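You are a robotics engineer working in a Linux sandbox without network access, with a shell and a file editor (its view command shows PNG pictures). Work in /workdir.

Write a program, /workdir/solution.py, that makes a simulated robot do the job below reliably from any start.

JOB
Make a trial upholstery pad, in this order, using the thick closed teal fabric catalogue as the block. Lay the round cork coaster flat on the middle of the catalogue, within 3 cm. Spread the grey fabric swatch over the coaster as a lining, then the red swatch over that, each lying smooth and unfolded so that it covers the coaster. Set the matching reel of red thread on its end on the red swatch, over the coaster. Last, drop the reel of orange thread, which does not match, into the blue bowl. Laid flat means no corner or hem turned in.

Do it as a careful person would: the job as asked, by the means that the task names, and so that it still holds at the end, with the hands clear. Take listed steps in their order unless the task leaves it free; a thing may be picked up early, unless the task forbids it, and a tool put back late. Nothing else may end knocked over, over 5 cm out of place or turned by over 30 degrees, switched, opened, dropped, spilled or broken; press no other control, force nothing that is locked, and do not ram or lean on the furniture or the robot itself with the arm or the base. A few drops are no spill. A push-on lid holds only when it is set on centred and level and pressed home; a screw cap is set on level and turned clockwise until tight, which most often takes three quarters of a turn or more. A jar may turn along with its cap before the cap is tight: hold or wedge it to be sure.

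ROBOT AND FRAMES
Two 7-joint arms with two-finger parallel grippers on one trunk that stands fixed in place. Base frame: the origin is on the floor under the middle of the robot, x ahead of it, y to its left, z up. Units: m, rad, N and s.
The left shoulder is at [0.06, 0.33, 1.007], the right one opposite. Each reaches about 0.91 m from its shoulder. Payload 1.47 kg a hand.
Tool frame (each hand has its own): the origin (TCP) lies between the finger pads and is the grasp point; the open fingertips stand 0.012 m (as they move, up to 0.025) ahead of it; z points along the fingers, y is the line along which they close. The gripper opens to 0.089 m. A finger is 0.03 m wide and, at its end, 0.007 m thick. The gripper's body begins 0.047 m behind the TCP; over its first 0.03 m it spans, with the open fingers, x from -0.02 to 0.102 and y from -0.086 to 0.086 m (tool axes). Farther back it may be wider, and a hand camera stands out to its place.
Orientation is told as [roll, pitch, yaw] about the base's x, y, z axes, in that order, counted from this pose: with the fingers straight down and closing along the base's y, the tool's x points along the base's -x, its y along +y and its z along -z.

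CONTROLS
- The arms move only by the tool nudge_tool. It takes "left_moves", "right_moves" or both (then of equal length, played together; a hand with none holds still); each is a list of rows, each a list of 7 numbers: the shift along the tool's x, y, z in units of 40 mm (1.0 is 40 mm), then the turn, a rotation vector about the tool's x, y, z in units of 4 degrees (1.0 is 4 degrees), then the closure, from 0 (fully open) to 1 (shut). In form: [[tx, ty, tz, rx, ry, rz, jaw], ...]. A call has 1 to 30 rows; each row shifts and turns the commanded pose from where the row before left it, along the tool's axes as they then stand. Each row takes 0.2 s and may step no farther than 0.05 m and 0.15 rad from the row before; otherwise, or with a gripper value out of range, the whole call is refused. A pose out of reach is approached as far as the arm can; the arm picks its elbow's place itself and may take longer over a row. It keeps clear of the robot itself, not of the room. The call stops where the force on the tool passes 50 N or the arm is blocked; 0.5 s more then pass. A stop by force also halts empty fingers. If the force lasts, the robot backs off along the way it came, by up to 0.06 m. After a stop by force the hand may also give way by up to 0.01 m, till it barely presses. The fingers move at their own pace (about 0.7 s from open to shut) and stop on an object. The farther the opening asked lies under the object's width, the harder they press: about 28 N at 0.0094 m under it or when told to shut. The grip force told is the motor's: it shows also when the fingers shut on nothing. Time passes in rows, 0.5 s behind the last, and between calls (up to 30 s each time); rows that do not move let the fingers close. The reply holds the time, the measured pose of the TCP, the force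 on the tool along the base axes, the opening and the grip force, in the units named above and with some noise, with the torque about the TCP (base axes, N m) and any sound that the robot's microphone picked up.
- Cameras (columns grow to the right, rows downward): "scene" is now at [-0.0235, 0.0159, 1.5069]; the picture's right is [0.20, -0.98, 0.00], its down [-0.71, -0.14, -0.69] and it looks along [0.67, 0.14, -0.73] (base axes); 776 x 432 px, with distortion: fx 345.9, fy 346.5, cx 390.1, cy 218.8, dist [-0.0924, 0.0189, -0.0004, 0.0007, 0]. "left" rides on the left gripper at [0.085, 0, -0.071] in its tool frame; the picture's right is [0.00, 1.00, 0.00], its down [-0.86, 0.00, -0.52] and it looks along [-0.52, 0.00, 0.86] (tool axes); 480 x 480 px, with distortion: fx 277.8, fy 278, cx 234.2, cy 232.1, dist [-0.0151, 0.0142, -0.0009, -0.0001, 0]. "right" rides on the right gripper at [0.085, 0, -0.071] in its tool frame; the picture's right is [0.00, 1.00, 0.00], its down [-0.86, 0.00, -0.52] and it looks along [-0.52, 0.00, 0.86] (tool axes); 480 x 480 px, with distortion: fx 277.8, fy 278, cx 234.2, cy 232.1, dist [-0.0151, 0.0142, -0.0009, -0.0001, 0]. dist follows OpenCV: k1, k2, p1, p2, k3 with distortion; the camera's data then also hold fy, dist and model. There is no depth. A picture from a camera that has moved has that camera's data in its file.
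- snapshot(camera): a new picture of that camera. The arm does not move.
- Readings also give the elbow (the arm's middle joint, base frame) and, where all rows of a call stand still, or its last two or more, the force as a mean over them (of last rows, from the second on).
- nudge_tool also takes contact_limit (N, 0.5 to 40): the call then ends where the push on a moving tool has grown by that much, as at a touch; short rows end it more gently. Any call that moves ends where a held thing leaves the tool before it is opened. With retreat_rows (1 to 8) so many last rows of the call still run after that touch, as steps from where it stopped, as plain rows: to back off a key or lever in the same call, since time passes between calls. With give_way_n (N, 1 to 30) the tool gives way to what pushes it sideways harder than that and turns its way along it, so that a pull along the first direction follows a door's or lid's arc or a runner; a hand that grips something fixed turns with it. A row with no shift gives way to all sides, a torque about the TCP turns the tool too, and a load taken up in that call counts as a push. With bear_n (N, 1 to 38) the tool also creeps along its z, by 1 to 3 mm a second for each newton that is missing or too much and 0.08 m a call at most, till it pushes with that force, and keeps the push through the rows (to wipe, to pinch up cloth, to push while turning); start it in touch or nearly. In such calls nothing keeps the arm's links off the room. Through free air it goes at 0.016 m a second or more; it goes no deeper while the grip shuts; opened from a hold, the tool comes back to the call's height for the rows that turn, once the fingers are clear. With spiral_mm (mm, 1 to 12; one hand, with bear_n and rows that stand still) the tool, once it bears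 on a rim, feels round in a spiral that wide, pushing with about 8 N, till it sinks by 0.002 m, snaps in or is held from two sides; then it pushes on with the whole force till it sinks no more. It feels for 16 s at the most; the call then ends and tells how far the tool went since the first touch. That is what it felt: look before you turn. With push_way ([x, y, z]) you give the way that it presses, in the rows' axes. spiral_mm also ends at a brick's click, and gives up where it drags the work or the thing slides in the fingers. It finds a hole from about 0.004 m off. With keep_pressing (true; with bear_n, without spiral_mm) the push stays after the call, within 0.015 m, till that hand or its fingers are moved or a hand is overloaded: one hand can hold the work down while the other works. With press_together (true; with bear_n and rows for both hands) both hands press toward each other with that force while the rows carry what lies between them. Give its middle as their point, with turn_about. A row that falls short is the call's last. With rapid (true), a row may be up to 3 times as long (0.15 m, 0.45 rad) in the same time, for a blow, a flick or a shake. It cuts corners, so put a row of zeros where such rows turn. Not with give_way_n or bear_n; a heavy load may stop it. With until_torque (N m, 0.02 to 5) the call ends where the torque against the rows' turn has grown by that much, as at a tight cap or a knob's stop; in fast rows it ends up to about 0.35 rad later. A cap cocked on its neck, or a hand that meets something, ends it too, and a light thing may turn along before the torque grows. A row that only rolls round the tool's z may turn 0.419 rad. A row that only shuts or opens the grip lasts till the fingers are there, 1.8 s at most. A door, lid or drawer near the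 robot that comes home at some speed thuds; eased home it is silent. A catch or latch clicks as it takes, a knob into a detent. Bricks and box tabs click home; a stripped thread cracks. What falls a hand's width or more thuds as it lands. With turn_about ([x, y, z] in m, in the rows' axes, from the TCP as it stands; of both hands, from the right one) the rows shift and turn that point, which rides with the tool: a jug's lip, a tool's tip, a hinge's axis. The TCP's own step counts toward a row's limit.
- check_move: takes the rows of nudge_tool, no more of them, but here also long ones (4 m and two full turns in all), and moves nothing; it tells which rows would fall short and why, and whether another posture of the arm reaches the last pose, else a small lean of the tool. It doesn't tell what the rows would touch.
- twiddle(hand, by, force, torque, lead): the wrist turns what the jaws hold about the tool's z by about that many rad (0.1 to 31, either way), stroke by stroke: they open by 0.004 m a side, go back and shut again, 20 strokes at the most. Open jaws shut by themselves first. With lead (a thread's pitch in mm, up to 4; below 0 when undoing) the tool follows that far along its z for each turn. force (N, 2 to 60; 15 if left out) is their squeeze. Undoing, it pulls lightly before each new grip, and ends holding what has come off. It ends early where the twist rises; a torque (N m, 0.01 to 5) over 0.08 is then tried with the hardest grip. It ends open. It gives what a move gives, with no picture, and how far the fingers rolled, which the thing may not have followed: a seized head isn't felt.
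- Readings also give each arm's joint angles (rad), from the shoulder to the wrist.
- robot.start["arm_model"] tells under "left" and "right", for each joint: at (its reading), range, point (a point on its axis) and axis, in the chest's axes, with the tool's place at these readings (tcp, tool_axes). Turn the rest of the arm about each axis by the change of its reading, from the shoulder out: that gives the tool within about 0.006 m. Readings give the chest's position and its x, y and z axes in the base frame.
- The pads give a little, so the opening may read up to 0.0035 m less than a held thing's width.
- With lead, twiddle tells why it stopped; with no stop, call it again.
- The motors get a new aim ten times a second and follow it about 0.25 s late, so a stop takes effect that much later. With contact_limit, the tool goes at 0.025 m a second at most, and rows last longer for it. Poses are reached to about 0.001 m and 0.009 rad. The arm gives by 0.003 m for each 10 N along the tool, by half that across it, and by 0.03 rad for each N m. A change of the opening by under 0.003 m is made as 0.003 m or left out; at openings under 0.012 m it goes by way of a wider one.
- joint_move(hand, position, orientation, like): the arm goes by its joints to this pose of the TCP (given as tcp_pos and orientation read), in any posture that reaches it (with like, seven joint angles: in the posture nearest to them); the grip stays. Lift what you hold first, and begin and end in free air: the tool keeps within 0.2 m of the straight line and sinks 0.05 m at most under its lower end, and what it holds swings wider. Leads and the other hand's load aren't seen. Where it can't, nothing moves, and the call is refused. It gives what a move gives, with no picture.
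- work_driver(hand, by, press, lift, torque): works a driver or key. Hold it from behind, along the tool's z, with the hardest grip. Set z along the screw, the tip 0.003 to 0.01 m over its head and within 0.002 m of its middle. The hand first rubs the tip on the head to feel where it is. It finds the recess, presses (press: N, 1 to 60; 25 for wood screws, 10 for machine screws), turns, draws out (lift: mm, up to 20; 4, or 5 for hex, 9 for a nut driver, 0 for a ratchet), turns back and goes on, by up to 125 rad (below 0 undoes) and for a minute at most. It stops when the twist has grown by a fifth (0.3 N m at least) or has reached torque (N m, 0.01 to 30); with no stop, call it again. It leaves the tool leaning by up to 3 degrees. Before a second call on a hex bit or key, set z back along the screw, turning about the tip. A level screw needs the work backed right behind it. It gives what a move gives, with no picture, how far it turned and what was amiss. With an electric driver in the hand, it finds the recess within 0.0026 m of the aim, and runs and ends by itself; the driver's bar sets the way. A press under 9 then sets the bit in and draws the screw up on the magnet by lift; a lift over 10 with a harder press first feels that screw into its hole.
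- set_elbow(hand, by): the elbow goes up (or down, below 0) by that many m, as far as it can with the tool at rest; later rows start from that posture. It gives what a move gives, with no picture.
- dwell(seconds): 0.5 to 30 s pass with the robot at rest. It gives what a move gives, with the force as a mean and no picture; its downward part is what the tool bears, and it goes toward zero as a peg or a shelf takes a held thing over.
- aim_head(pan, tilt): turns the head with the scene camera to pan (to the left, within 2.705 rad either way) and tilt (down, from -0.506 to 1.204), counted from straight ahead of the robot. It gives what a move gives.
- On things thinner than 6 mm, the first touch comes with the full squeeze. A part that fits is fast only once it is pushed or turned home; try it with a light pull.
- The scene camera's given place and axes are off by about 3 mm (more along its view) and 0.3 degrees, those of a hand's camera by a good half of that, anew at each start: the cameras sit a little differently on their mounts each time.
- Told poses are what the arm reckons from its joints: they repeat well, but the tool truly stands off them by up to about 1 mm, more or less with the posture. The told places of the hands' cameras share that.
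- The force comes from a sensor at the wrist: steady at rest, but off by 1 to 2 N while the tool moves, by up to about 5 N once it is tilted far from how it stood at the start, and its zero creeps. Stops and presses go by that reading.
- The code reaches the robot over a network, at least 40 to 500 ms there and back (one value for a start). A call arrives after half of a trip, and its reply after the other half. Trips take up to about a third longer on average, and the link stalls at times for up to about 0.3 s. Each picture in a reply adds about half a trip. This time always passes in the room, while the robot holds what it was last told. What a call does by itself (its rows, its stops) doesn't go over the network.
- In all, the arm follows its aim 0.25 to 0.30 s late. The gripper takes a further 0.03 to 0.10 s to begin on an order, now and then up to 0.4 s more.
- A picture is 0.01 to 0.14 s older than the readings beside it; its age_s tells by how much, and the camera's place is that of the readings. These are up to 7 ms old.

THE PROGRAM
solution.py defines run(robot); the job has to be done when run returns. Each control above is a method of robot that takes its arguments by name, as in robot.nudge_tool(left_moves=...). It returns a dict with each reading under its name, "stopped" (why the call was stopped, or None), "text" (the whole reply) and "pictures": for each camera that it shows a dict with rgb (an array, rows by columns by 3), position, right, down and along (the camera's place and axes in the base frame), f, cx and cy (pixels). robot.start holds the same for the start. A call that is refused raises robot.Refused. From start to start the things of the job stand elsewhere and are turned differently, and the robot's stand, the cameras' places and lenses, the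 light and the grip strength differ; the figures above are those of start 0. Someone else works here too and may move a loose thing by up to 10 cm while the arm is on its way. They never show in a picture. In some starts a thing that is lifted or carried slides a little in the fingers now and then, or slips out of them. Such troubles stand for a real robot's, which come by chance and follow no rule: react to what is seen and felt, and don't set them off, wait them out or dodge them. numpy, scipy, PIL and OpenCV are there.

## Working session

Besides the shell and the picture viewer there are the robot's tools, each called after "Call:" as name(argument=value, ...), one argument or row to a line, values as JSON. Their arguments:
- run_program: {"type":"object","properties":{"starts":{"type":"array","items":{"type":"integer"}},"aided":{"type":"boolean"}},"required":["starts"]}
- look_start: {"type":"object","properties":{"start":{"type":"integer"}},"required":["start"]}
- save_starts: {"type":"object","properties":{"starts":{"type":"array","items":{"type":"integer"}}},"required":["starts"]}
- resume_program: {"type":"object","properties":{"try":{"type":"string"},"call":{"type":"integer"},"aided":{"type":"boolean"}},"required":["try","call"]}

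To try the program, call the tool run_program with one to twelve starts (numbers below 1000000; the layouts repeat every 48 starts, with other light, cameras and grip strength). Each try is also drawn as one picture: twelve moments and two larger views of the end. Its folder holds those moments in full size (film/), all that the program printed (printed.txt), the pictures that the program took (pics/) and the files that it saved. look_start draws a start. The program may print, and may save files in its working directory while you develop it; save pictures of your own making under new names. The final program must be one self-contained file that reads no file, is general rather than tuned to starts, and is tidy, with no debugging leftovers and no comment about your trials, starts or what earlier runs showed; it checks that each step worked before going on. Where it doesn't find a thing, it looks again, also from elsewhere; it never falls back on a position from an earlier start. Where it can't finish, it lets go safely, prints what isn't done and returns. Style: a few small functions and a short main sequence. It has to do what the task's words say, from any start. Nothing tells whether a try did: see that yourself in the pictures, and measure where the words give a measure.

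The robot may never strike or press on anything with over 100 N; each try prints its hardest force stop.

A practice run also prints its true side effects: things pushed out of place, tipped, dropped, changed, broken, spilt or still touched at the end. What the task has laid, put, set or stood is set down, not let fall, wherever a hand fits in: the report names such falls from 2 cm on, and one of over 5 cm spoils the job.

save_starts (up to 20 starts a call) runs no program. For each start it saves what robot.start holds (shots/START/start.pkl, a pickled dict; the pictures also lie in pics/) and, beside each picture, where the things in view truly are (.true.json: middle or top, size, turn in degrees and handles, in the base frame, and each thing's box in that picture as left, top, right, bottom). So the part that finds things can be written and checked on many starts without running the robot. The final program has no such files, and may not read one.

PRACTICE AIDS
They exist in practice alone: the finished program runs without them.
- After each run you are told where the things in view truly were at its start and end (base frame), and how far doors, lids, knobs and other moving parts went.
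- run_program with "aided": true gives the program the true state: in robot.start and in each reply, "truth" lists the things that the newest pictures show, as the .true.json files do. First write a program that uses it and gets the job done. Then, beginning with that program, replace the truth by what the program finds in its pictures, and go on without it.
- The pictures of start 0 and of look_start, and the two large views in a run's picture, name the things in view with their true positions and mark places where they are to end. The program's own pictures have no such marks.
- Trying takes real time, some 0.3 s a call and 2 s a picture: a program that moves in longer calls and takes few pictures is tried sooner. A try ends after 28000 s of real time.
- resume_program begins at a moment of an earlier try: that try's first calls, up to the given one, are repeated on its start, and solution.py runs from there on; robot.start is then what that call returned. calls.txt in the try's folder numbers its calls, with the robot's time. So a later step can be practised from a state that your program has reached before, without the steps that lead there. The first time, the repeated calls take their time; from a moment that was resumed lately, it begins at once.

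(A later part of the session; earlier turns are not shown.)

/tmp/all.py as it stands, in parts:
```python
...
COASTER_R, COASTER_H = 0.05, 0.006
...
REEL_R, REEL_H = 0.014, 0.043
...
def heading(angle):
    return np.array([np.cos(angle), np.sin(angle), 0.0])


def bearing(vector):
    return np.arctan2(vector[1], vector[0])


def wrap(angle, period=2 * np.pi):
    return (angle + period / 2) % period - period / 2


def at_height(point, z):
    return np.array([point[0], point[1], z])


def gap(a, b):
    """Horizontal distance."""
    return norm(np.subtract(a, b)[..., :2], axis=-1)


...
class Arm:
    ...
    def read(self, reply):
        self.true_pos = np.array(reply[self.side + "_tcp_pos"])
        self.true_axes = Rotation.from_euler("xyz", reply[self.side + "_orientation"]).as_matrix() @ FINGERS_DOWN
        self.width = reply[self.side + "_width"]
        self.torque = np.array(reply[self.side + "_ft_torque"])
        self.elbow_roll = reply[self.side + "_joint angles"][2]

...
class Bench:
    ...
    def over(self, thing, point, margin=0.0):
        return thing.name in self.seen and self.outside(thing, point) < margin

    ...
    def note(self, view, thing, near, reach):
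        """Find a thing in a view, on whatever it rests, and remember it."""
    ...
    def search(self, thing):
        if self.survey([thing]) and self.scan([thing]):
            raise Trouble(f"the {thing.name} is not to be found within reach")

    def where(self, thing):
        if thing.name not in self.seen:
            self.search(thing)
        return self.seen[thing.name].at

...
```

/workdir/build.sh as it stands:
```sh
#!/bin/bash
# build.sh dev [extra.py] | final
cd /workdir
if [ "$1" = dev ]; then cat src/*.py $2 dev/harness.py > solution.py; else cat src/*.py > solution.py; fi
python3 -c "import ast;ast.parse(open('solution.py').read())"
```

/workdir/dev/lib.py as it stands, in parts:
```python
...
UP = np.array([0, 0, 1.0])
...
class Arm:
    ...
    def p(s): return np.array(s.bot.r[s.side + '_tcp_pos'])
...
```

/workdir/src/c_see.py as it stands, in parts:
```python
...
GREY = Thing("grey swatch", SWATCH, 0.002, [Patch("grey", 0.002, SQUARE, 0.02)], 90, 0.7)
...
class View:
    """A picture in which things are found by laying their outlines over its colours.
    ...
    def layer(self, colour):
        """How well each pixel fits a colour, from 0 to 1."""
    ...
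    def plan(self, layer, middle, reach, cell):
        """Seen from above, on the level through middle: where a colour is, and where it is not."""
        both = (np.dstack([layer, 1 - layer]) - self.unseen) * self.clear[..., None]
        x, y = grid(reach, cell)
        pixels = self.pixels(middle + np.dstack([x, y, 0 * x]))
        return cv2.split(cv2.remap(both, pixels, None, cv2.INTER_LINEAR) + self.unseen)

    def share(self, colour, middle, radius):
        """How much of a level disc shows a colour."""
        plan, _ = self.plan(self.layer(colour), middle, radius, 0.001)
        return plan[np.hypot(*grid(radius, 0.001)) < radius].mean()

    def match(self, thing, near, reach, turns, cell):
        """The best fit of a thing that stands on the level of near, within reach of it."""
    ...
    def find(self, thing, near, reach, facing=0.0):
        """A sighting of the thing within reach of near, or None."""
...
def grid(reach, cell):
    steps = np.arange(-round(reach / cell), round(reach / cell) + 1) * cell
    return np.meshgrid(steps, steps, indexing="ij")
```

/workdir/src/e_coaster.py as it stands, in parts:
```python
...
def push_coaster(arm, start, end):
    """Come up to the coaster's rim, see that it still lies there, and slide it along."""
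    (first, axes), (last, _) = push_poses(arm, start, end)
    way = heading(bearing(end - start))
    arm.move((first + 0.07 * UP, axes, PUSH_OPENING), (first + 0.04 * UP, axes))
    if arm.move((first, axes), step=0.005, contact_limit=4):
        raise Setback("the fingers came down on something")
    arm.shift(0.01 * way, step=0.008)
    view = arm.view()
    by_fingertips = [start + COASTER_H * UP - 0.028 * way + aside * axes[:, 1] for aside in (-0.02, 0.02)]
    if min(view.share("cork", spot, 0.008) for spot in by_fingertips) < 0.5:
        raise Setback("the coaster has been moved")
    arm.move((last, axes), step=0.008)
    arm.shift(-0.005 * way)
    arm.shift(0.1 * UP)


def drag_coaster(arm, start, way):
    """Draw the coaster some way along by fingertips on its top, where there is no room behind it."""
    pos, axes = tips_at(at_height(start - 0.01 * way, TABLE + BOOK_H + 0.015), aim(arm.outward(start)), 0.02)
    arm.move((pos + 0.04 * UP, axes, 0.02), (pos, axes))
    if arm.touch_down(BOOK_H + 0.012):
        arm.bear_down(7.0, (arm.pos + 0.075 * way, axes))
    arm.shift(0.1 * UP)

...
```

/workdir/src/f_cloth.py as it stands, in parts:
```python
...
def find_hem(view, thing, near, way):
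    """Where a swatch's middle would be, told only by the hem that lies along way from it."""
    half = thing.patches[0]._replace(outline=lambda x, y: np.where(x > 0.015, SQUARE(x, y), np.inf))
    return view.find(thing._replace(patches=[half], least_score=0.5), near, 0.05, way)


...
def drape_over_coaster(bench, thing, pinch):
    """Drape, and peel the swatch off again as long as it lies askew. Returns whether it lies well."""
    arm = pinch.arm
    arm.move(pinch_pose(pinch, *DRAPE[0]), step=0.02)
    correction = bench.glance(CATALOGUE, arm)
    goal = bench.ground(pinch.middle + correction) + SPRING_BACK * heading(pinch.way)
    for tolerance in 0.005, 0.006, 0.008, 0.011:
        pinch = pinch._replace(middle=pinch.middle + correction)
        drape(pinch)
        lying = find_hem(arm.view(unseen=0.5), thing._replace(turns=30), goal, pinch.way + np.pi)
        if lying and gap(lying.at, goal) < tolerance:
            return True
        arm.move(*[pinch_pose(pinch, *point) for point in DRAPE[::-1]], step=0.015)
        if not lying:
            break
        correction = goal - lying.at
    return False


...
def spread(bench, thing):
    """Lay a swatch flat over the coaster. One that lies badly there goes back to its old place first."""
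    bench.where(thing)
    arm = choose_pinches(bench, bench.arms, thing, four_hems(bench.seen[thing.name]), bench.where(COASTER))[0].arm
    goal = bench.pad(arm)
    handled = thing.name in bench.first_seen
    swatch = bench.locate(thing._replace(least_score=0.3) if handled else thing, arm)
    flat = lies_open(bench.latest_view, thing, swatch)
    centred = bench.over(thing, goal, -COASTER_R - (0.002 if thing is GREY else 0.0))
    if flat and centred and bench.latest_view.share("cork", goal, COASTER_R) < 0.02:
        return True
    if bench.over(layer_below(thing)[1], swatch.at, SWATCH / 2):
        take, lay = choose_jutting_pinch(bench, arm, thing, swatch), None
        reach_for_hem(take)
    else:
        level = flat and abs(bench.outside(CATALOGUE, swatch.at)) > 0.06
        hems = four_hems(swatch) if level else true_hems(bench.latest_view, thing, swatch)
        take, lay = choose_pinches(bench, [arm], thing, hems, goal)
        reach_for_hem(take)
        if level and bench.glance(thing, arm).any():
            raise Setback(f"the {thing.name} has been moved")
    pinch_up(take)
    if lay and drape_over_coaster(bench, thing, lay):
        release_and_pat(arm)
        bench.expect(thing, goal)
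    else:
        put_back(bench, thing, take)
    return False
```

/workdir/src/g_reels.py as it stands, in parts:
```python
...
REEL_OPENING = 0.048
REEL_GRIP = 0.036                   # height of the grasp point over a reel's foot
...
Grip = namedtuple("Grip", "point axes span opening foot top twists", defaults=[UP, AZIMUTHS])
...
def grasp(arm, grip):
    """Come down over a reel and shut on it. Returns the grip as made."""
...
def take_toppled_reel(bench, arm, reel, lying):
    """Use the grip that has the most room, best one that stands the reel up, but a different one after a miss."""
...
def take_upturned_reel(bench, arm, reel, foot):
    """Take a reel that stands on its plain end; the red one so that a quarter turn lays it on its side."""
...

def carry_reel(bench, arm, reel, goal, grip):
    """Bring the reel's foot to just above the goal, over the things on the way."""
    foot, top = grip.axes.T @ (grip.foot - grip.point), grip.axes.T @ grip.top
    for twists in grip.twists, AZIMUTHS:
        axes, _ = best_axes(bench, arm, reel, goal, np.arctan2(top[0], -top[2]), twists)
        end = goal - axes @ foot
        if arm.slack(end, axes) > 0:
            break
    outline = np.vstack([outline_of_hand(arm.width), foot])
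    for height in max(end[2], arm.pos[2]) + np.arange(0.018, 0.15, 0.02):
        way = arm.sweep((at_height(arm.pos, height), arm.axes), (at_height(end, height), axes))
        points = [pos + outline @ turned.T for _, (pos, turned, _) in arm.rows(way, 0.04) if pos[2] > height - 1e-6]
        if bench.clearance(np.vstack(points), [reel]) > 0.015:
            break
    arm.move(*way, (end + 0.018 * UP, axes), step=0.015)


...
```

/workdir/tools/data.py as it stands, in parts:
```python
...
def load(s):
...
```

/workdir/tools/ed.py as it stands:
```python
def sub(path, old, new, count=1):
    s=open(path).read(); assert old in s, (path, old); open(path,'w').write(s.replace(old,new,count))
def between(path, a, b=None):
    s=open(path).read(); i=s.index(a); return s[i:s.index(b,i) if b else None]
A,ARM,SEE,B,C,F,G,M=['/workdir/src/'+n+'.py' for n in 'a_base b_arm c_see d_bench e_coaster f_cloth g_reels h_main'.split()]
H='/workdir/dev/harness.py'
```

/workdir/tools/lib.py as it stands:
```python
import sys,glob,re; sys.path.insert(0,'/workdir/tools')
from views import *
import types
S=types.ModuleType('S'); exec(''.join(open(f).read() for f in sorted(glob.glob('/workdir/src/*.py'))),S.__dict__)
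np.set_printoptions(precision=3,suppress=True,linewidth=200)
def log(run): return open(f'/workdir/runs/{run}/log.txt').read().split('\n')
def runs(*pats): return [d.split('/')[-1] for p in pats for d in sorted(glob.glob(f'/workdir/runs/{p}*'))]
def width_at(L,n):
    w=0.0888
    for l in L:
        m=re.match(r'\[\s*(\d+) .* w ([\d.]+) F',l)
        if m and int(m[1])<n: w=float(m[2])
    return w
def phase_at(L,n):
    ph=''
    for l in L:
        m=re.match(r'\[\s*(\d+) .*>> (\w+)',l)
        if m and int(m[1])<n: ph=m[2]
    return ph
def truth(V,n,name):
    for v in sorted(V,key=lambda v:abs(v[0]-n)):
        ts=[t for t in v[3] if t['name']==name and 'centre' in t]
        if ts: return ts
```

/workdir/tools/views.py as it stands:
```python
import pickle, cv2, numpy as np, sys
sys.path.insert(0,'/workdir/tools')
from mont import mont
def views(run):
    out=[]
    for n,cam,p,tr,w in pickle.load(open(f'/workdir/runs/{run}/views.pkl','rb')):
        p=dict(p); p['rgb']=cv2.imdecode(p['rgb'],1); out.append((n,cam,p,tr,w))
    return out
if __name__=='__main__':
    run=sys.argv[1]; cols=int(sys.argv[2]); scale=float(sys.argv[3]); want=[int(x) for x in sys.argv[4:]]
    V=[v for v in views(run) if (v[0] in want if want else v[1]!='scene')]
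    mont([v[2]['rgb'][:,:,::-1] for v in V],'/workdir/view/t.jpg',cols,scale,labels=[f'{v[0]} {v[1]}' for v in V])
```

View /workdir/view/t.jpg

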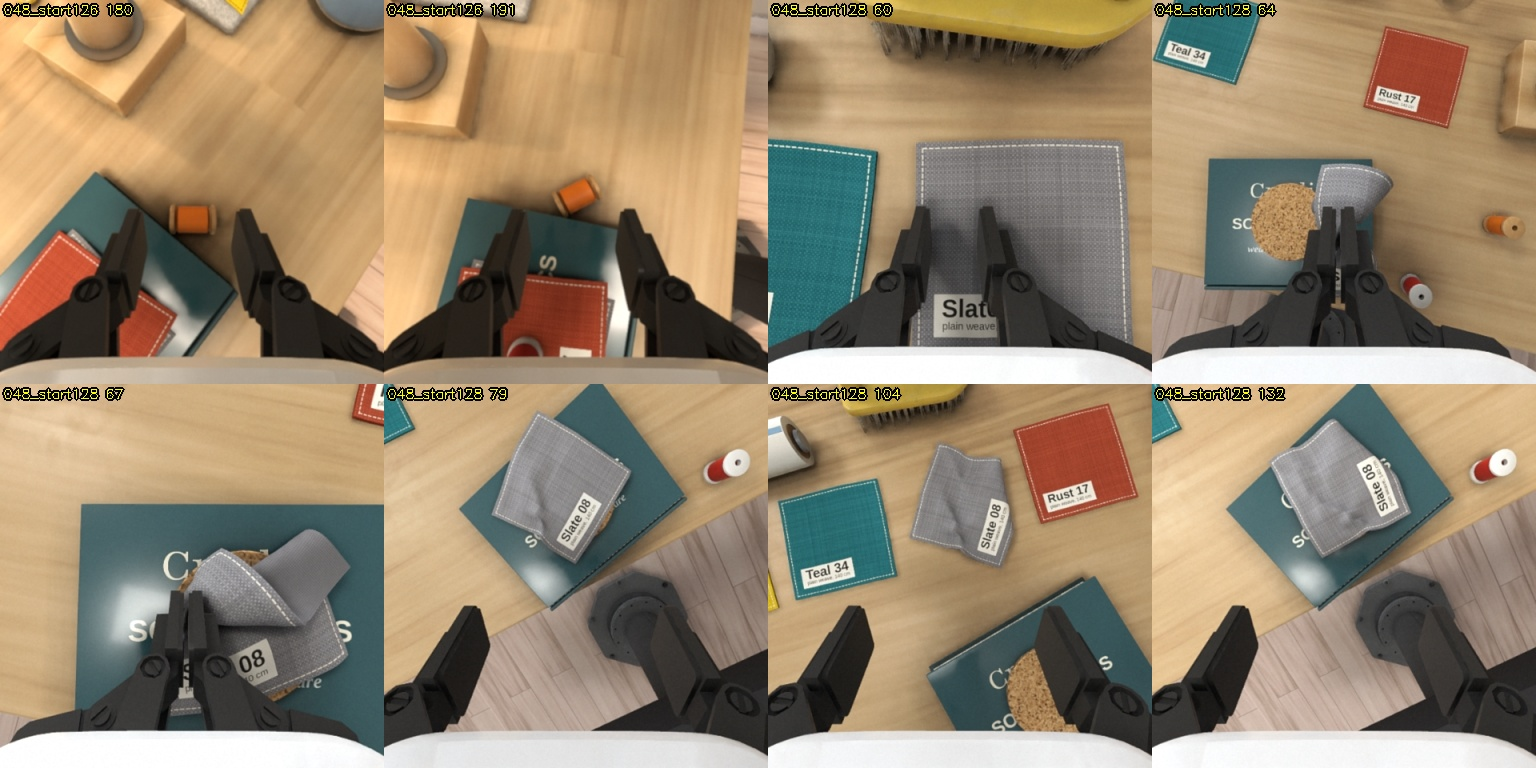

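```bash
cd /workdir && cat > /tmp/d1.py <<'P'
import sys; sys.path.insert(0,'/workdir/tools')
from lib import *
import pickle, cv2
from multiprocessing import Pool
cv2.setNumThreads(1)
def one(run):
    try: V=views(run); L=log(run)
    except Exception: return []
    out=[]; VV={v[0]:v for v in V}; seq=None; count={}
    for i,l in enumerate(L):
        if '>> drape_over_coaster' in l: seq=[]
        m=re.match(r'\[\s*(\d+) .*SEE (grey|red) swatch ([\d.]+) (ok|NO) \[([^\]]*)\] (-?\d+) .*centre=\[([^\]]*)\].*lies_open=([\d.]+) top_z=([\d.]+)',l)
        if seq is not None and m:
            n=int(m[1]); v=VV[n]; th=S.GREY if m[2]=='grey' else S.RED
            at=np.array(m[5].split(),float); turn=np.radians(float(m[6]))
            co=[t for vv in V if vv[0]<=n for t in vv[3] if t['name']=='coaster'][-1]; co=np.array(co.get('centre',co.get('top'))); co[2]=0.784
            view=S.View(v[2],v[4],0.5); plain=S.View(v[2],v[4])
            col,no=plain.plan(plain.layer(th.patches[0].colour),S.at_height(at,0.782),0.07,0.001); x,y=S.grid(0.07,0.001)
            u=x*np.cos(turn)+y*np.sin(turn); w=y*np.cos(turn)-x*np.sin(turn); ins=(np.maximum(abs(u),abs(w))<0.055)
            under='cork' if th is S.GREY else 'grey'
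            seq.append(dict(n=n,col=m[2],score=float(m[3]),ok=m[4],o=float(m[8]),top=float(m[9]),err=S.gap(at,np.array(m[7].split(','),float)),
                            fill=col[ins].sum()/(col+no)[ins].sum(),seen=(col+no)[ins].mean(),cork=plain.share(under,co,0.05),teal=plain.share('teal',co,0.05),turn=turn,at=at,co=co))
        if seq is not None and ('<< drape_over_coaster' in l or 'RAISED drape_over' in l):
            res=None
            if l.endswith('True'):
                for l2 in L[i:]:
                    m=re.match(r'.*SEE (grey|red) swatch .*\] (-?\d+) err.*centre=\[([^\]]*)\].*lies_open=([\d.]+)',l2)
                    if m and seq: res=(float(m[4]),S.gap(np.array(m[3].split(','),float),seq[-1]['co']),np.degrees(S.wrap(np.radians(float(m[2]))-seq[-1]['turn'],np.pi/2))); break
            if seq:
                count[seq[0]['col']]=count.get(seq[0]['col'],0)+1
                out.append((run,count[seq[0]['col']],seq,l.split()[-1],res))
            seq=None
    return out
with Pool(2) as p: R=sum(p.map(one,runs('027','028','029','036','041','043','048')),[])
pickle.dump(R,open('/tmp/d1.pkl','wb'))
P
python3 /tmp/d1.py; cat > /tmp/d2.py <<'P'
import pickle,numpy as np
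R=[r for r in pickle.load(open('/tmp/d1.pkl','rb')) if r[1]==1]
print(len(R),'first drape series;', sum(r[3]=='True' for r in R),'accepted')
f=lambda d:f"[{d['n']} s{d['score']:.2f} o{d['o']:.2f} f{d['fill']:.2f} c{d['cork']:.2f} e{d['err']*1000:.0f}]"
for r in R:
    if r[3]!='True' or min(d['o'] for d in r[2])<0.88 or r[4][1]>0.0125:
        print(r[0][:3],r[0][9:],r[2][0]['col'],' '.join(map(f,r[2])),r[3][:5],r[4] and f'-> o{r[4][0]} off {r[4][1]*1000:.0f} turn {r[4][2]:.0f}')
G=np.array([[d['score'],d['fill'],d['cork'],d['o']] for r in R for d in r[2][-1:] if r[3]=='True' and d['o']>=0.88])
print(np.percentile(G,[0,2,10,50,90,98,100],axis=0).round(2))
P
python3 /tmp/d2.py
```

```text
121 first drape series; 114 accepted
027 25 red [89 s0.24 o1.00 f0.00 c0.52 e53] False None
028 29 grey [220 s0.43 o0.95 f0.68 c0.67 e46] False None
028 29 red [328 s0.66 o0.84 f0.58 c0.00 e1] [332 s0.67 o0.84 f0.58 c0.00 e1] True -> o0.95 off 9 turn -2
028 30 red [234 s0.58 o0.85 f0.57 c0.00 e2] [238 s0.59 o0.86 f0.57 c0.01 e4] True -> o0.98 off 4 turn 4
028 32 grey [199 s0.69 o0.87 f0.64 c0.00 e2] True -> o1.0 off 5 turn 3
029 38 grey [57 s0.62 o0.85 f0.67 c0.01 e9] [61 s0.61 o0.77 f0.56 c0.17 e20] [65 s0.61 o0.75 f0.53 c0.23 e20] True -> o0.84 off 15 turn 10
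036 1 grey [58 s0.73 o0.78 f0.57 c0.00 e4] [62 s0.70 o0.78 f0.53 c0.00 e4] True -> o1.0 off 3 turn 1
036 22 red [120 s0.48 o0.67 f0.35 c0.02 e25] False None
036 40 red [94 s0.53 o0.83 f0.60 c0.03 e8] [98 s0.52 o1.00 f0.59 c0.02 e8] [102 s0.54 o1.00 f0.58 c0.01 e8] True -> o0.99 off 23 turn -19
036 8 red [101 s0.60 o0.86 f0.58 c0.00 e1] [105 s0.62 o0.86 f0.59 c0.01 e2] True -> o1.0 off 6 turn 7
041 100 grey [64 s0.58 o0.85 f0.55 c0.00 e3] [68 s0.58 o0.83 f0.54 c0.00 e5] True -> o1.0 off 2 turn 2
041 101 grey [62 s0.66 o0.86 f0.51 c0.00 e3] [66 s0.72 o0.88 f0.58 c0.00 e2] True -> o1.0 off 9 turn -0
041 104 grey [80 s0.62 o0.84 f0.54 c0.00 e5] [84 s0.62 o0.84 f0.55 c0.00 e5] True -> o0.98 off 5 turn 5
041 108 red [110 s0.48 o1.00 f0.35 c0.10 e47] False None
043 112 grey [64 s0.52 o0.79 f0.45 c0.01 e8] [68 s0.58 o0.81 f0.54 c0.00 e7] True -> o0.99 off 14 turn -5
043 117 red [103 s0.53 o0.82 f0.52 c0.00 e7] [107 s0.51 o0.99 f0.47 c0.01 e5] [111 s0.55 o0.99 f0.51 c0.05 e10] True -> o0.99 off 17 turn 9
043 118 red [99 s0.62 o0.84 f0.56 c0.15 e7] [103 s0.55 o0.81 f0.54 c0.07 e12] [107 s0.63 o0.87 f0.55 c0.04 e6] [111 s0.63 o1.00 f0.55 c0.07 e9] True -> o1.0 off 7 turn 9
048 124 red [105 s0.64 o0.89 f0.60 c0.00 e1] [109 s0.58 o0.86 f0.66 c0.00 e10] [113 s0.61 o1.00 f0.67 c0.00 e8] True -> o0.98 off 11 turn 8
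048 128 grey [67 s0.54 o0.62 f0.48 c0.03 e11] True -> o1.0 off 20 turn 21
048 129 grey [67 s0.46 o0.76 f0.36 c0.00 e7] False None
048 131 red [102 s0.44 o0.58 f0.24 c0.16 e33] False None
048 133 red [98 s0.50 o1.00 f0.55 c0.02 e4] False None
[[0.54 0.43 0.   0.88]
 [0.57 0.47 0.   0.89]
 [0.59 0.51 0.   0.9 ]
 [0.64 0.61 0.   0.94]
 [0.76 0.69 0.05 1.  ]
 [0.81 0.73 0.06 1.  ]
 [0.85 0.79 0.07 1.  ]]
```

```bash
cd /workdir && awk '{n=substr($0,2,3)+0; if(n>=79&&n<=96) print}' runs/048_start128/log.txt | grep -v SEE | cut -c1-75; python3 - <<'P'
import sys; sys.path.insert(0,'/workdir/tools')
from lib import *
V=views('048_start128')
for n in 79,104:
    v=[v for v in V if v[0]==n][0]
    print(n,[(t['centre'],t['own_corners'],t['lies_open']) for t in v[3] if t['name']=='fabric swatch'][0])
import pickle
R=[r for r in pickle.load(open('/tmp/d1.pkl','rb')) if r[3]=='True' and r[4] and r[4][0]>0.95]
E={}; cache={}
for run,k,seq,_,res in R:
    d=seq[-1]; L=log(run)
    if run not in cache: cache={run:views(run)}
    v=[v for v in cache[run] if v[0]==d['n']][0]; th=S.GREY if d['col']=='grey' else S.RED
    i=[i for i,l in enumerate(L) if l.startswith(f"[{d['n']:3d}") and 'SEE' in l][0]
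    for l2 in L[i+3:]:
        m=re.match(r'.*SEE (grey|red) swatch .*centre=\[([^\]]*)\]',l2)
        if m: final=np.array(m[2].split(','),float); break
    y=np.array(v[2]['right']); way=S.bearing(y); way=way if np.cos(way-d['turn'])>0 else way+np.pi
    view=S.View(v[2],v[4],0.5)
    for turns in 30,60,80:
        f=S.find_hem(view,th._replace(turns=turns),S.at_height(d['co'],0.778),way)
        e=(final-f.at) if f else np.full(3,np.nan)
        E.setdefault(turns,[]).append((e@S.heading(way),e@S.heading(way+np.pi/2),f.score if f else 0,np.degrees(f.turn-way) if f else 0,float(run[9:]),k))
pickle.dump(E,open('/tmp/E.pkl','wb'))
for t,A in E.items():
    A=np.array(A); mean=np.nanmedian(A[:,:2],0); err=np.hypot(*(A[:,:2]-mean).T)
    print(t,len(A),'median',mean*1000,'err pct 50,90,97,100',np.nanpercentile(err,[50,90,97,100])*1000)
    for i in np.argsort(-np.nan_to_num(err,nan=1))[:7]: print('    ',A[i,4],A[i,5],(A[i,:2]-mean)*1000,A[i,2:4])
P
```

```text
[ 79  137.0] >> lies_open 
[ 79  137.0] << lies_open True
[ 79  137.0] >> reach_for_hem 
[ 80  139.6]   nudge l [0.615 0.051 0.825] w 0.0273 F [-0.1 -0.7 -1.6] q [ 
[ 81  141.9]   nudge l [0.615 0.051 0.808] w 0.0273 F [ 0.  -1.1 -0.7] q [ 
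[ 82  143.8]   nudge l [0.617 0.05  0.808] w 0.0273 F [ 0.3 -0.7  2.5] q [ 
[ 83  144.7]   nudge l [0.618 0.05  0.808] w 0.0273 F [ 0.3  0.  12.1] q [ 
[ 84  146.6]   nudge l [0.617 0.05  0.808] w 0.0273 F [ 0.5 -0.3  8.9] q [ 
[ 85  147.5]   nudge l [0.617 0.05  0.808] w 0.0273 F [-0.1 -0.9  8.7] q [ 
[ 86  149.3]   nudge l [0.617 0.05  0.808] w 0.0273 F [ 0.1 -0.9  8.7] q [ 
[ 86  149.3] >> pinch_up 
[ 87  156.8]   nudge l [0.617 0.049 0.808] w 0.0024 F [ 0.7 -1.6  8.3] q [ 
[ 88  159.1]   nudge l [0.565 0.071 0.948] w 0.0024 F [ 0.5 -0.6 -2.2] q [ 
[ 88  159.1] >> put_back 
[ 88  159.1] >> drape 
[ 89  161.7]   nudge l [0.735 0.113 0.928] w 0.0024 F [ 0.2 -0.9 -1.9] q [ 
[ 90  166.4]   nudge l [0.831 0.076 0.785] w 0.0024 F [ 0.  -0.9 -1.5] q [ 
[ 90  166.4] >> release_and_pat 
[ 91  168.1]   nudge l [0.83  0.076 0.785] w 0.0396 F [ 0.3 -0.9 -1.8] q [ 
[ 92  169.1]   nudge l [0.83  0.076 0.815] w 0.0396 F [ 0.1 -0.7 -1.9] q [ 
[ 93  170.4]   nudge l [0.83  0.076 0.815] w 0.0 F [ 0.  -0.8 -1.8] q [ 0.3
[ 94  171.4]   nudge l [0.83  0.076 0.794] w 0.0 F [ 0.  -0.8 -2. ] q [ 0.3
[ 95  173.7]   nudge l [0.831 0.076 0.78 ] w 0.0 F [ 0.  -0.8 -1.2] q [ 0.3
[ 96  175.1]   nudge l [0.83  0.076 0.879] w 0.0889 F [ 0.  -0.7 -1.8] q [ 
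[ 96  175.1] >> persist coaster
79 ([0.569, 0.068, 0.784], [[0.482, 0.092, 0.779], [0.547, -0.017, 0.779], [0.657, 0.047, 0.778], [0.583, 0.153, 0.779]], 1.0)
104 ([0.786, 0.08, 0.755], [[0.696, 0.064, 0.751], [0.812, 0.052, 0.751], [0.875, 0.09, 0.754], [0.768, 0.162, 0.751]], 0.88)
30 124 median [ 4.359 -2.206] err pct 50,90,97,100 [ 4.942 29.838 34.061 42.227]
     34.0 1.0 [-2.37 42.16] [ 0.54 14.  ]
     106.0 1.0 [-4.356 35.457] [0.584 5.   ]
     114.0 1.0 [-3.818 35.203] [0.586 6.   ]
     108.0 2.0 [-3.27  34.453] [ 0.569 11.   ]
     105.0 1.0 [-4.329 33.536] [ 0.585 10.   ]
     30.0 1.0 [ 2.99 31.56] [0.583 6.   ]
     36.0 1.0 [-5.859 31.091] [0.568 4.   ]
60 124 median [ 4.708 -2.168] err pct 50,90,97,100 [ 4.965 19.014 31.521 35.73 ]
     106.0 1.0 [-4.706 35.419] [0.584 5.   ]
     114.0 1.0 [-4.168 35.164] [0.586 6.   ]
     108.0 2.0 [-3.62  34.415] [ 0.569 11.   ]
     36.0 1.0 [-6.209 31.052] [0.568 4.   ]
     46.0 1.0 [-5.296 31.007] [0.588 5.   ]
     8.0 1.0 [-6.071 30.662] [0.598 5.   ]
     122.0 1.0 [-5.681 29.661] [0.577 6.   ]
80 124 median [ 4.984 -2.206] err pct 50,90,97,100 [ 5.143 17.277 31.41  35.805]
     106.0 1.0 [-4.981 35.457] [0.584 5.   ]
     114.0 1.0 [-4.444 35.203] [0.586 6.   ]
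     36.0 1.0 [-6.485 31.091] [0.568 4.   ]
     46.0 1.0 [-5.572 31.046] [0.588 5.   ]
     8.0 1.0 [-6.347 30.701] [0.598 5.   ]
     122.0 1.0 [-5.957 29.699] [0.577 6.   ]
     120.0 1.0 [-1.27  26.092] [0.615 4.   ]
```

```bash
cd /workdir && cat > /tmp/d3.py <<'P'
import sys; sys.path.insert(0,'/workdir/tools')
from lib import *
import pickle
R=[r for r in pickle.load(open('/tmp/d1.pkl','rb')) if r[0].endswith(('106','114'))]
for run,k,seq,_,res in R:
    d=seq[-1]; v=[v for v in views(run) if v[0]==d['n']][0]; th=S.GREY if d['col']=='grey' else S.RED
    y=np.array(v[2]['right']); way=S.bearing(y); way=way if np.cos(way-d['turn'])>0 else way+np.pi
    f=S.find_hem(S.View(v[2],v[4],0.5),th._replace(turns=30),S.at_height(d['co'],0.778),way)
    print(run,d['n'],d['col'],d['at'],d['score'],np.degrees(d['turn']),f,np.degrees(way),v[4],d['co'])
P
python3 /tmp/d3.py
```

```text
041_start106 64 grey [0.597 0.049 0.778] 0.7 271.0 Sighting(at=array([0.604, 0.048, 0.778]), turn=np.float64(-1.5655963736634695), score=np.float64(0.7813130659921796)) -89.7020646319034 None [0.598 0.047 0.784]
041_start106 100 red [0.597 0.04  0.778] 0.62 89.0 Sighting(at=array([0.634, 0.043, 0.778]), turn=np.float64(1.6656626430743504), score=np.float64(0.5843076989494946)) 90.43543954076593 None [0.598 0.047 0.784]
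043_start114 99 grey [ 0.589 -0.096  0.778] 0.74 198.0 Sighting(at=array([ 0.592, -0.103,  0.778]), turn=np.float64(-2.8196796931079535), score=np.float64(0.7574491667444576)) -166.55574599382894 None [ 0.587 -0.094  0.784]
043_start114 134 red [ 0.586 -0.1    0.778] 0.62 463.0 Sighting(at=array([ 0.623, -0.089,  0.778]), turn=np.float64(1.9056276651819808), score=np.float64(0.5862489778213877)) 103.18442253829664 None [ 0.587 -0.094  0.784]
```

```bash
cd /workdir && python3 - <<'P'
s=open('tools/lib.py').read()
s+='''
_views=views
def views(run):
    L=log(run); return [(n,cam,p,tr,None if cam=='scene' else width_at(L,n)) for n,cam,p,tr,w in _views(run)]
'''
open('tools/lib.py','w').write(s)
P
python3 /tmp/d1.py; python3 /tmp/d2.py | cut -c1-200 | grep -v "028 \|027 "; cat > /tmp/d4.py <<'P'
import sys; sys.path.insert(0,'/workdir/tools')
from lib import *
import pickle
R=[r for r in pickle.load(open('/tmp/d1.pkl','rb')) if r[3]=='True' and r[4] and r[4][0]>0.95]
E={}; cache={}
for run,k,seq,_,res in R:
    d=seq[-1]; L=log(run)
    if run not in cache: cache={run:views(run)}
    v=[v for v in cache[run] if v[0]==d['n']][0]; th=S.GREY if d['col']=='grey' else S.RED
    i=[i for i,l in enumerate(L) if l.startswith(f"[{d['n']:3d}") and 'SEE' in l][0]
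    for l2 in L[i+3:]:
        m=re.match(r'.*SEE (grey|red) swatch .*centre=\[([^\]]*)\]',l2)
        if m: final=np.array(m[2].split(','),float); break
    y=np.array(v[2]['right']); way=S.bearing(y); way=way if np.cos(way-d['turn'])>0 else way+np.pi
    view=S.View(v[2],v[4],0.5)
    for turns in 30,60:
        f=S.find_hem(view,th._replace(turns=turns),S.at_height(d['co'],0.778),way)
        e=(final-f.at) if f else np.full(3,np.nan)
        side=np.sign(np.array(v[2]['along'])@S.heading(way+np.pi/2)) or 1
        side=-np.sign(np.array(v[2]['down'])@S.heading(way+np.pi/2))
        E.setdefault(turns,[]).append((e@S.heading(way),side*e@S.heading(way+np.pi/2),f.score if f else 0,np.degrees(f.turn-way) if f else 0,float(run[9:]),k,th is S.GREY))
pickle.dump(E,open('/tmp/E.pkl','wb'))
for t,A in E.items():
    A=np.array(A); mean=np.nanmedian(A[:,:2],0); err=np.hypot(*(A[:,:2]-mean).T)
    print(t,len(A),'median',mean*1000,'grey',np.nanmedian(A[A[:,6]==1,:2],0)*1000,'red',np.nanmedian(A[A[:,6]==0,:2],0)*1000,'err pct 50,90,97,100',np.nanpercentile(err,[50,90,97,100])*1000)
    for i in np.argsort(-np.nan_to_num(err,nan=1))[:7]: print('    ',A[i,4],A[i,5],(A[i,:2]-mean)*1000,A[i,2:4])
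P
python3 /tmp/d4.py
```

```text
121 first drape series; 114 accepted
029 38 grey [57 s0.62 o0.85 f0.79 c0.01 e9] [61 s0.61 o0.77 f0.64 c0.17 e20] [65 s0.61 o0.75 f0.60 c0.23 e20] True -> o0.84 off 15 turn 10
036 1 grey [58 s0.73 o0.78 f0.90 c0.00 e4] [62 s0.70 o0.78 f0.90 c0.00 e4] True -> o1.0 off 3 turn 1
036 22 red [120 s0.48 o0.67 f0.64 c0.01 e25] False None
036 40 red [94 s0.53 o0.83 f0.91 c0.02 e8] [98 s0.52 o1.00 f0.84 c0.01 e8] [102 s0.54 o1.00 f0.78 c0.01 e8] True -> o0.99 off 23 turn -19
036 8 red [101 s0.60 o0.86 f0.99 c0.00 e1] [105 s0.62 o0.86 f0.99 c0.00 e2] True -> o1.0 off 6 turn 7
041 100 grey [64 s0.58 o0.85 f0.99 c0.00 e3] [68 s0.58 o0.83 f0.99 c0.00 e5] True -> o1.0 off 2 turn 2
041 101 grey [62 s0.66 o0.86 f0.91 c0.00 e3] [66 s0.72 o0.88 f0.92 c0.00 e2] True -> o1.0 off 9 turn -0
041 104 grey [80 s0.62 o0.84 f0.93 c0.00 e5] [84 s0.62 o0.84 f0.93 c0.00 e5] True -> o0.98 off 5 turn 5
041 108 red [110 s0.48 o1.00 f0.35 c0.06 e47] False None
043 112 grey [64 s0.52 o0.79 f0.84 c0.01 e8] [68 s0.58 o0.81 f0.91 c0.00 e7] True -> o0.99 off 14 turn -5
043 117 red [103 s0.53 o0.82 f0.98 c0.00 e7] [107 s0.51 o0.99 f0.96 c0.00 e5] [111 s0.55 o0.99 f0.99 c0.00 e10] True -> o0.99 off 17 turn 9
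043 118 red [99 s0.62 o0.84 f0.81 c0.10 e7] [103 s0.55 o0.81 f0.84 c0.03 e12] [107 s0.63 o0.87 f0.89 c0.02 e6] [111 s0.63 o1.00 f0.89 c0.02 e9] True -> o1.0 off 7 turn 9
048 124 red [105 s0.64 o0.89 f0.98 c0.00 e1] [109 s0.58 o0.86 f0.92 c0.00 e10] [113 s0.61 o1.00 f0.94 c0.00 e8] True -> o0.98 off 11 turn 8
048 128 grey [67 s0.54 o0.62 f0.77 c0.02 e11] True -> o1.0 off 20 turn 21
048 129 grey [67 s0.46 o0.76 f0.73 c0.00 e7] False None
048 131 red [102 s0.44 o0.58 f0.47 c0.13 e33] False None
048 133 red [98 s0.50 o1.00 f0.98 c0.00 e4] False None
[[0.54 0.78 0.   0.88]
 [0.57 0.8  0.   0.89]
 [0.59 0.88 0.   0.9 ]
 [0.64 0.96 0.   0.94]
 [0.76 0.99 0.01 1.  ]
 [0.81 1.   0.02 1.  ]
 [0.85 1.   0.02 1.  ]]
30 124 median [3.835 1.672] grey [5.45  0.879] red [2.942 2.278] err pct 50,90,97,100 [ 3.403  7.8   10.675 25.021]
     40.0 1.0 [ 22.226 -11.492] [ 0.533 14.   ]
     128.0 1.0 [-2.941 22.932] [ 0.539 -1.   ]
     117.0 1.0 [-5.447 10.077] [0.543 4.   ]
     127.0 1.0 [ 9.891 -5.499] [ 0.794 19.   ]
     124.0 1.0 [ -2.265 -10.137] [ 0.608 -9.   ]
     101.0 1.0 [-7.432  6.865] [0.564 8.   ]
     34.0 4.0 [5.814 7.992] [ 0.615 -8.   ]
60 124 median [3.835 1.672] grey [5.439 0.879] red [2.942 2.278] err pct 50,90,97,100 [ 3.366  7.546 10.201 25.021]
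     40.0 1.0 [ 22.226 -11.492] [ 0.533 14.   ]
     128.0 1.0 [-2.941 22.932] [ 0.539 -1.   ]
     117.0 1.0 [-5.447 10.077] [0.543 4.   ]
     124.0 1.0 [ -2.265 -10.137] [ 0.608 -9.   ]
     101.0 1.0 [-7.432  6.865] [0.564 8.   ]
     34.0 4.0 [5.814 7.992] [ 0.615 -8.   ]
     34.0 1.0 [6.508 6.287] [  0.631 -11.   ]
```

```bash
cd /workdir && cat > /tmp/h2.py <<'P'
import sys; sys.path.insert(0,'/workdir/tools')
from lib import *
import pickle, cv2
from multiprocessing import Pool
cv2.setNumThreads(1)
def one(run):
    try: V=views(run); L=log(run)
    except Exception: return []
    out=[]; last=None
    for n,cam,p,tr,w in V:
        if cam=='scene' or phase_at(L,n)!='take_reel' or p['position'][2]>1.0: continue
        ls=[x for x in L if x.startswith(f'[{n:3d}') and 'SEE' in x and ' reel' in x]
        if not ls: continue
        red='red reel' in ls[0]
        ts=[t for t in tr if t['name']=='thread spool' and 'centre' in t]
        if not ts: continue
        tcp=np.array([x for x in L if x.startswith(f'[{n-1:3d}') and 'nudge' in x][0].split('[')[2].split(']')[0].split(),float)
        t=min(ts,key=lambda t:S.gap(t['centre'],tcp)); c=np.array(t['centre'])
        if S.gap(c,tcp)>0.13 or (last is not None and S.gap(last[0],c)<0.002 and last[1]>=2): continue
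        last=(c,last[1]+1 if last is not None and S.gap(last[0],c)<0.002 else 1)
        state='lying' if 60<t['tilt']<120 else 'up' if t['tilt']<30 else 'down'
        foot=c-(0.014 if state=='lying' else 0.0215)*S.UP
        out.append(dict(run=run,n=n,red=red,state=state,foot=foot,p=p,w=w,d=S.gap(c,tcp)))
    return out
with Pool(2) as p: R=sum(p.map(one,runs('02[5-9]','03','04')),[])
pickle.dump(R,open('/tmp/h2.pkl','wb'))
import collections; print(collections.Counter((r['red'],r['state']) for r in R))
P
python3 /tmp/h2.py; cat > /tmp/h3.py <<'P'
import sys; sys.path.insert(0,'/workdir/tools')
from lib import *
import pickle
R=pickle.load(open('/tmp/h2.pkl','rb')); O={}
for r in R:
    view=S.View(r['p'],r['w']); reel,end=(S.RED_REEL,S.RED_END) if r['red'] else (S.ORANGE_REEL,S.ORANGE_END)
    s=view.find(end._replace(least_score=0),r['foot'],0.035); l=view.find(reel.toppled._replace(least_score=0),r['foot'],0.05)
    O.setdefault((r['red'],r['state']),[]).append((round(float(s.score),2),round(float(l.score),2),r['run'][:3]+r['run'][9:],r['n']))
for k,v in sorted(O.items()):
    v.sort(reverse=k[1]!='up'); print('red' if k[0] else 'orange',k[1],len(v),v[:7]); 
    print('     by lying score',sorted(v,key=lambda a:a[1],reverse=k[1]!='lying')[:5])
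P
python3 /tmp/h3.py
```

```text
Counter({(True, 'up'): 78, (False, 'up'): 69, (True, 'lying'): 17, (False, 'lying'): 9, (True, 'down'): 5})
orange lying 9 [(0.72, 0.9, '048126', 191), (0.7, 0.9, '02727', 218), (0.69, 0.92, '048126', 180), (0.65, 0.93, '02727', 224), (0.64, 0.9, '02725', 211), (0.64, 0.88, '02727', 251), (0.63, 0.73, '02727', 235)]
     by lying score [(0.63, 0.73, '02727', 235), (0.48, 0.85, '02726', 196), (0.64, 0.88, '02727', 251), (0.45, 0.88, '02725', 224), (0.72, 0.9, '048126', 191)]
orange up 69 [(0.12, 0.0, '041101', 140), (0.8, 0.0, '048126', 160), (0.82, 0.0, '041109', 132), (0.85, 0.0, '043119', 139), (0.86, 0.0, '0369', 134), (0.86, 0.03, '048130', 127), (0.87, 0.0, '02724', 205)]
     by lying score [(0.93, 0.33, '02941', 135), (0.9, 0.29, '048131', 178), (0.87, 0.14, '03624', 146), (0.94, 0.05, '02829', 370), (0.9, 0.04, '043120', 158)]
red down 5 [(0.09, 0.0, '03622', 200), (0.07, 0.0, '04022', 11), (0.07, 0.0, '03922', 11), (0.07, 0.0, '03622', 209), (0.06, 0.0, '03922', 22)]
     by lying score [(0.09, 0.0, '03622', 200), (0.07, 0.0, '04022', 11), (0.07, 0.0, '03922', 11), (0.07, 0.0, '03622', 209), (0.06, 0.0, '03922', 22)]
red lying 17 [(0.19, 0.79, '02622', 97), (0.17, 0.83, '02725', 148), (0.16, 0.52, '02522', 182), (0.15, 0.73, '02727', 139), (0.15, 0.69, '02726', 143), (0.13, 0.6, '02522', 155), (0.12, 0.78, '02727', 167)]
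     by lying score [(0.0, 0.01, '02511', 174), (0.16, 0.52, '02522', 182), (0.12, 0.59, '03622', 184), (0.13, 0.6, '02522', 155), (0.1, 0.61, '02622', 71)]
red up 78 [(0.05, 0.64, '02522', 197), (0.13, 0.0, '02726', 112), (0.52, 0.0, '041106', 134), (0.65, 0.0, '03638', 116), (0.65, 0.0, '041106', 120), (0.7, 0.0, '02942', 148), (0.71, 0.0, '041105', 126)]
     by lying score [(0.05, 0.64, '02522', 197), (0.78, 0.06, '043117', 145), (0.87, 0.02, '043111', 134), (0.13, 0.0, '02726', 112), (0.52, 0.0, '041106', 134)]
```

```bash
cd /workdir && python3 - <<'P'
import sys; sys.path.insert(0,'tools')
from ed import *
sub(G,between(G,'''    view = arm.view()
    standing = view.find(end, foot, 0.035)''','def carry_reel'),'''    view = arm.view()
    del bench.seen[reel.name]
    lying = bench.note(view, reel.toppled, foot, 0.1)
    standing = view.find(end, foot, 0.035) or lying and view.find(end, lying.at, 0.02)
    if lying and not (standing and standing.score > lying.score):
        return take_toppled_reel(bench, arm, reel, lying)
    if standing:
        bench.seen[reel.name] = standing
    if standing and gap(standing.at, foot) < 0.045:
        return grasp(arm, Grip(standing.at + REEL_GRIP * UP, axes, 2 * REEL_R, REEL_OPENING, standing.at))
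    if gap(bench.where(reel), foot) < 0.012:
        return take_upturned_reel(bench, arm, reel, bench.where(reel))
    return None


''')
sub(F,'if lying and gap(lying.at, goal) < tolerance:','if lying and lying.score > 0.56 and gap(lying.at, goal) < tolerance:')
sub(F,'''    centred = bench.over(thing, goal, -COASTER_R - (0.002 if thing is GREY else 0.0))
''','''    centred = bench.over(thing, goal, 0.001 - COASTER_R)
''')
P
python3 - <<'P'
import sys; sys.path.insert(0,'/workdir/tools')
from lib import *
for run in runs('02[7-9]','03','04'):
    try: L=[l for l in log(run) if '>>' in l or ('SEE' in l and 'swatch' in l) or 'VERD' in l or 'inject' in l]
    except Exception: continue
    ev=[]
    for i,l in enumerate(L[:-1]):
        if '>> pinch_up' in l and '>> put_back' in L[i+1]:
            before=[x for x in L[:i] if 'SEE' in x and 'lies_open=' in x][-1]; after=[x for x in L[i:] if 'SEE' in x and 'lies_open=' in x]
            o=lambda x:re.search(r'lies_open=([\d.]+)',x)[1]
            ev.append(f"{l[1:4].strip()}:{before.split()[-9 if 0 else 0][:0]}{'g' if 'grey' in before else 'r'} {o(before)}->{o(after[0]) if after else '?'}")
    if ev: print(run,'INJ' if any('inject' in l for l in L) else '',ev[:5],[l.split('VERDICT')[1][:5] for l in L if 'VERDICT' in l])
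P
```

```text
028_start29 INJ ['286:r 1.0->0.89', '300:r 0.89->1.0'] [' BAD ']
028_start30 INJ ['187:r 0.94->0.93', '201:r 0.93->0.99'] [' BAD ']
028_start34 INJ ['167:r 1.0->0.95', '181:r 0.95->1.0', '224:r 0.98->1.0', '267:r 0.97->1.0', '310:r 0.97->1.0'] [' BAD ']
034_start38  ['13:g 0.84->0.84'] [' BAD ']
035_start38  ['24:g 0.75->0.77', '79:g 0.74->0.74', '128:g 0.72->0.69', '175:g 0.72->0.74', '230:g 0.73->0.72'] [' BAD ']
036_start40  ['119:r 0.99->1.0'] [' GOOD']
048_start128  ['86:g 1.0->0.88', '135:g 0.87->0.89', '186:g 0.88->0.8', '241:g 0.83->0.82', '290:g 0.81->0.65'] [' BAD ']
```

```bash
cd /workdir && ./build.sh dev && cp -r src /tmp/src_v6
```

```text
(no output)
```

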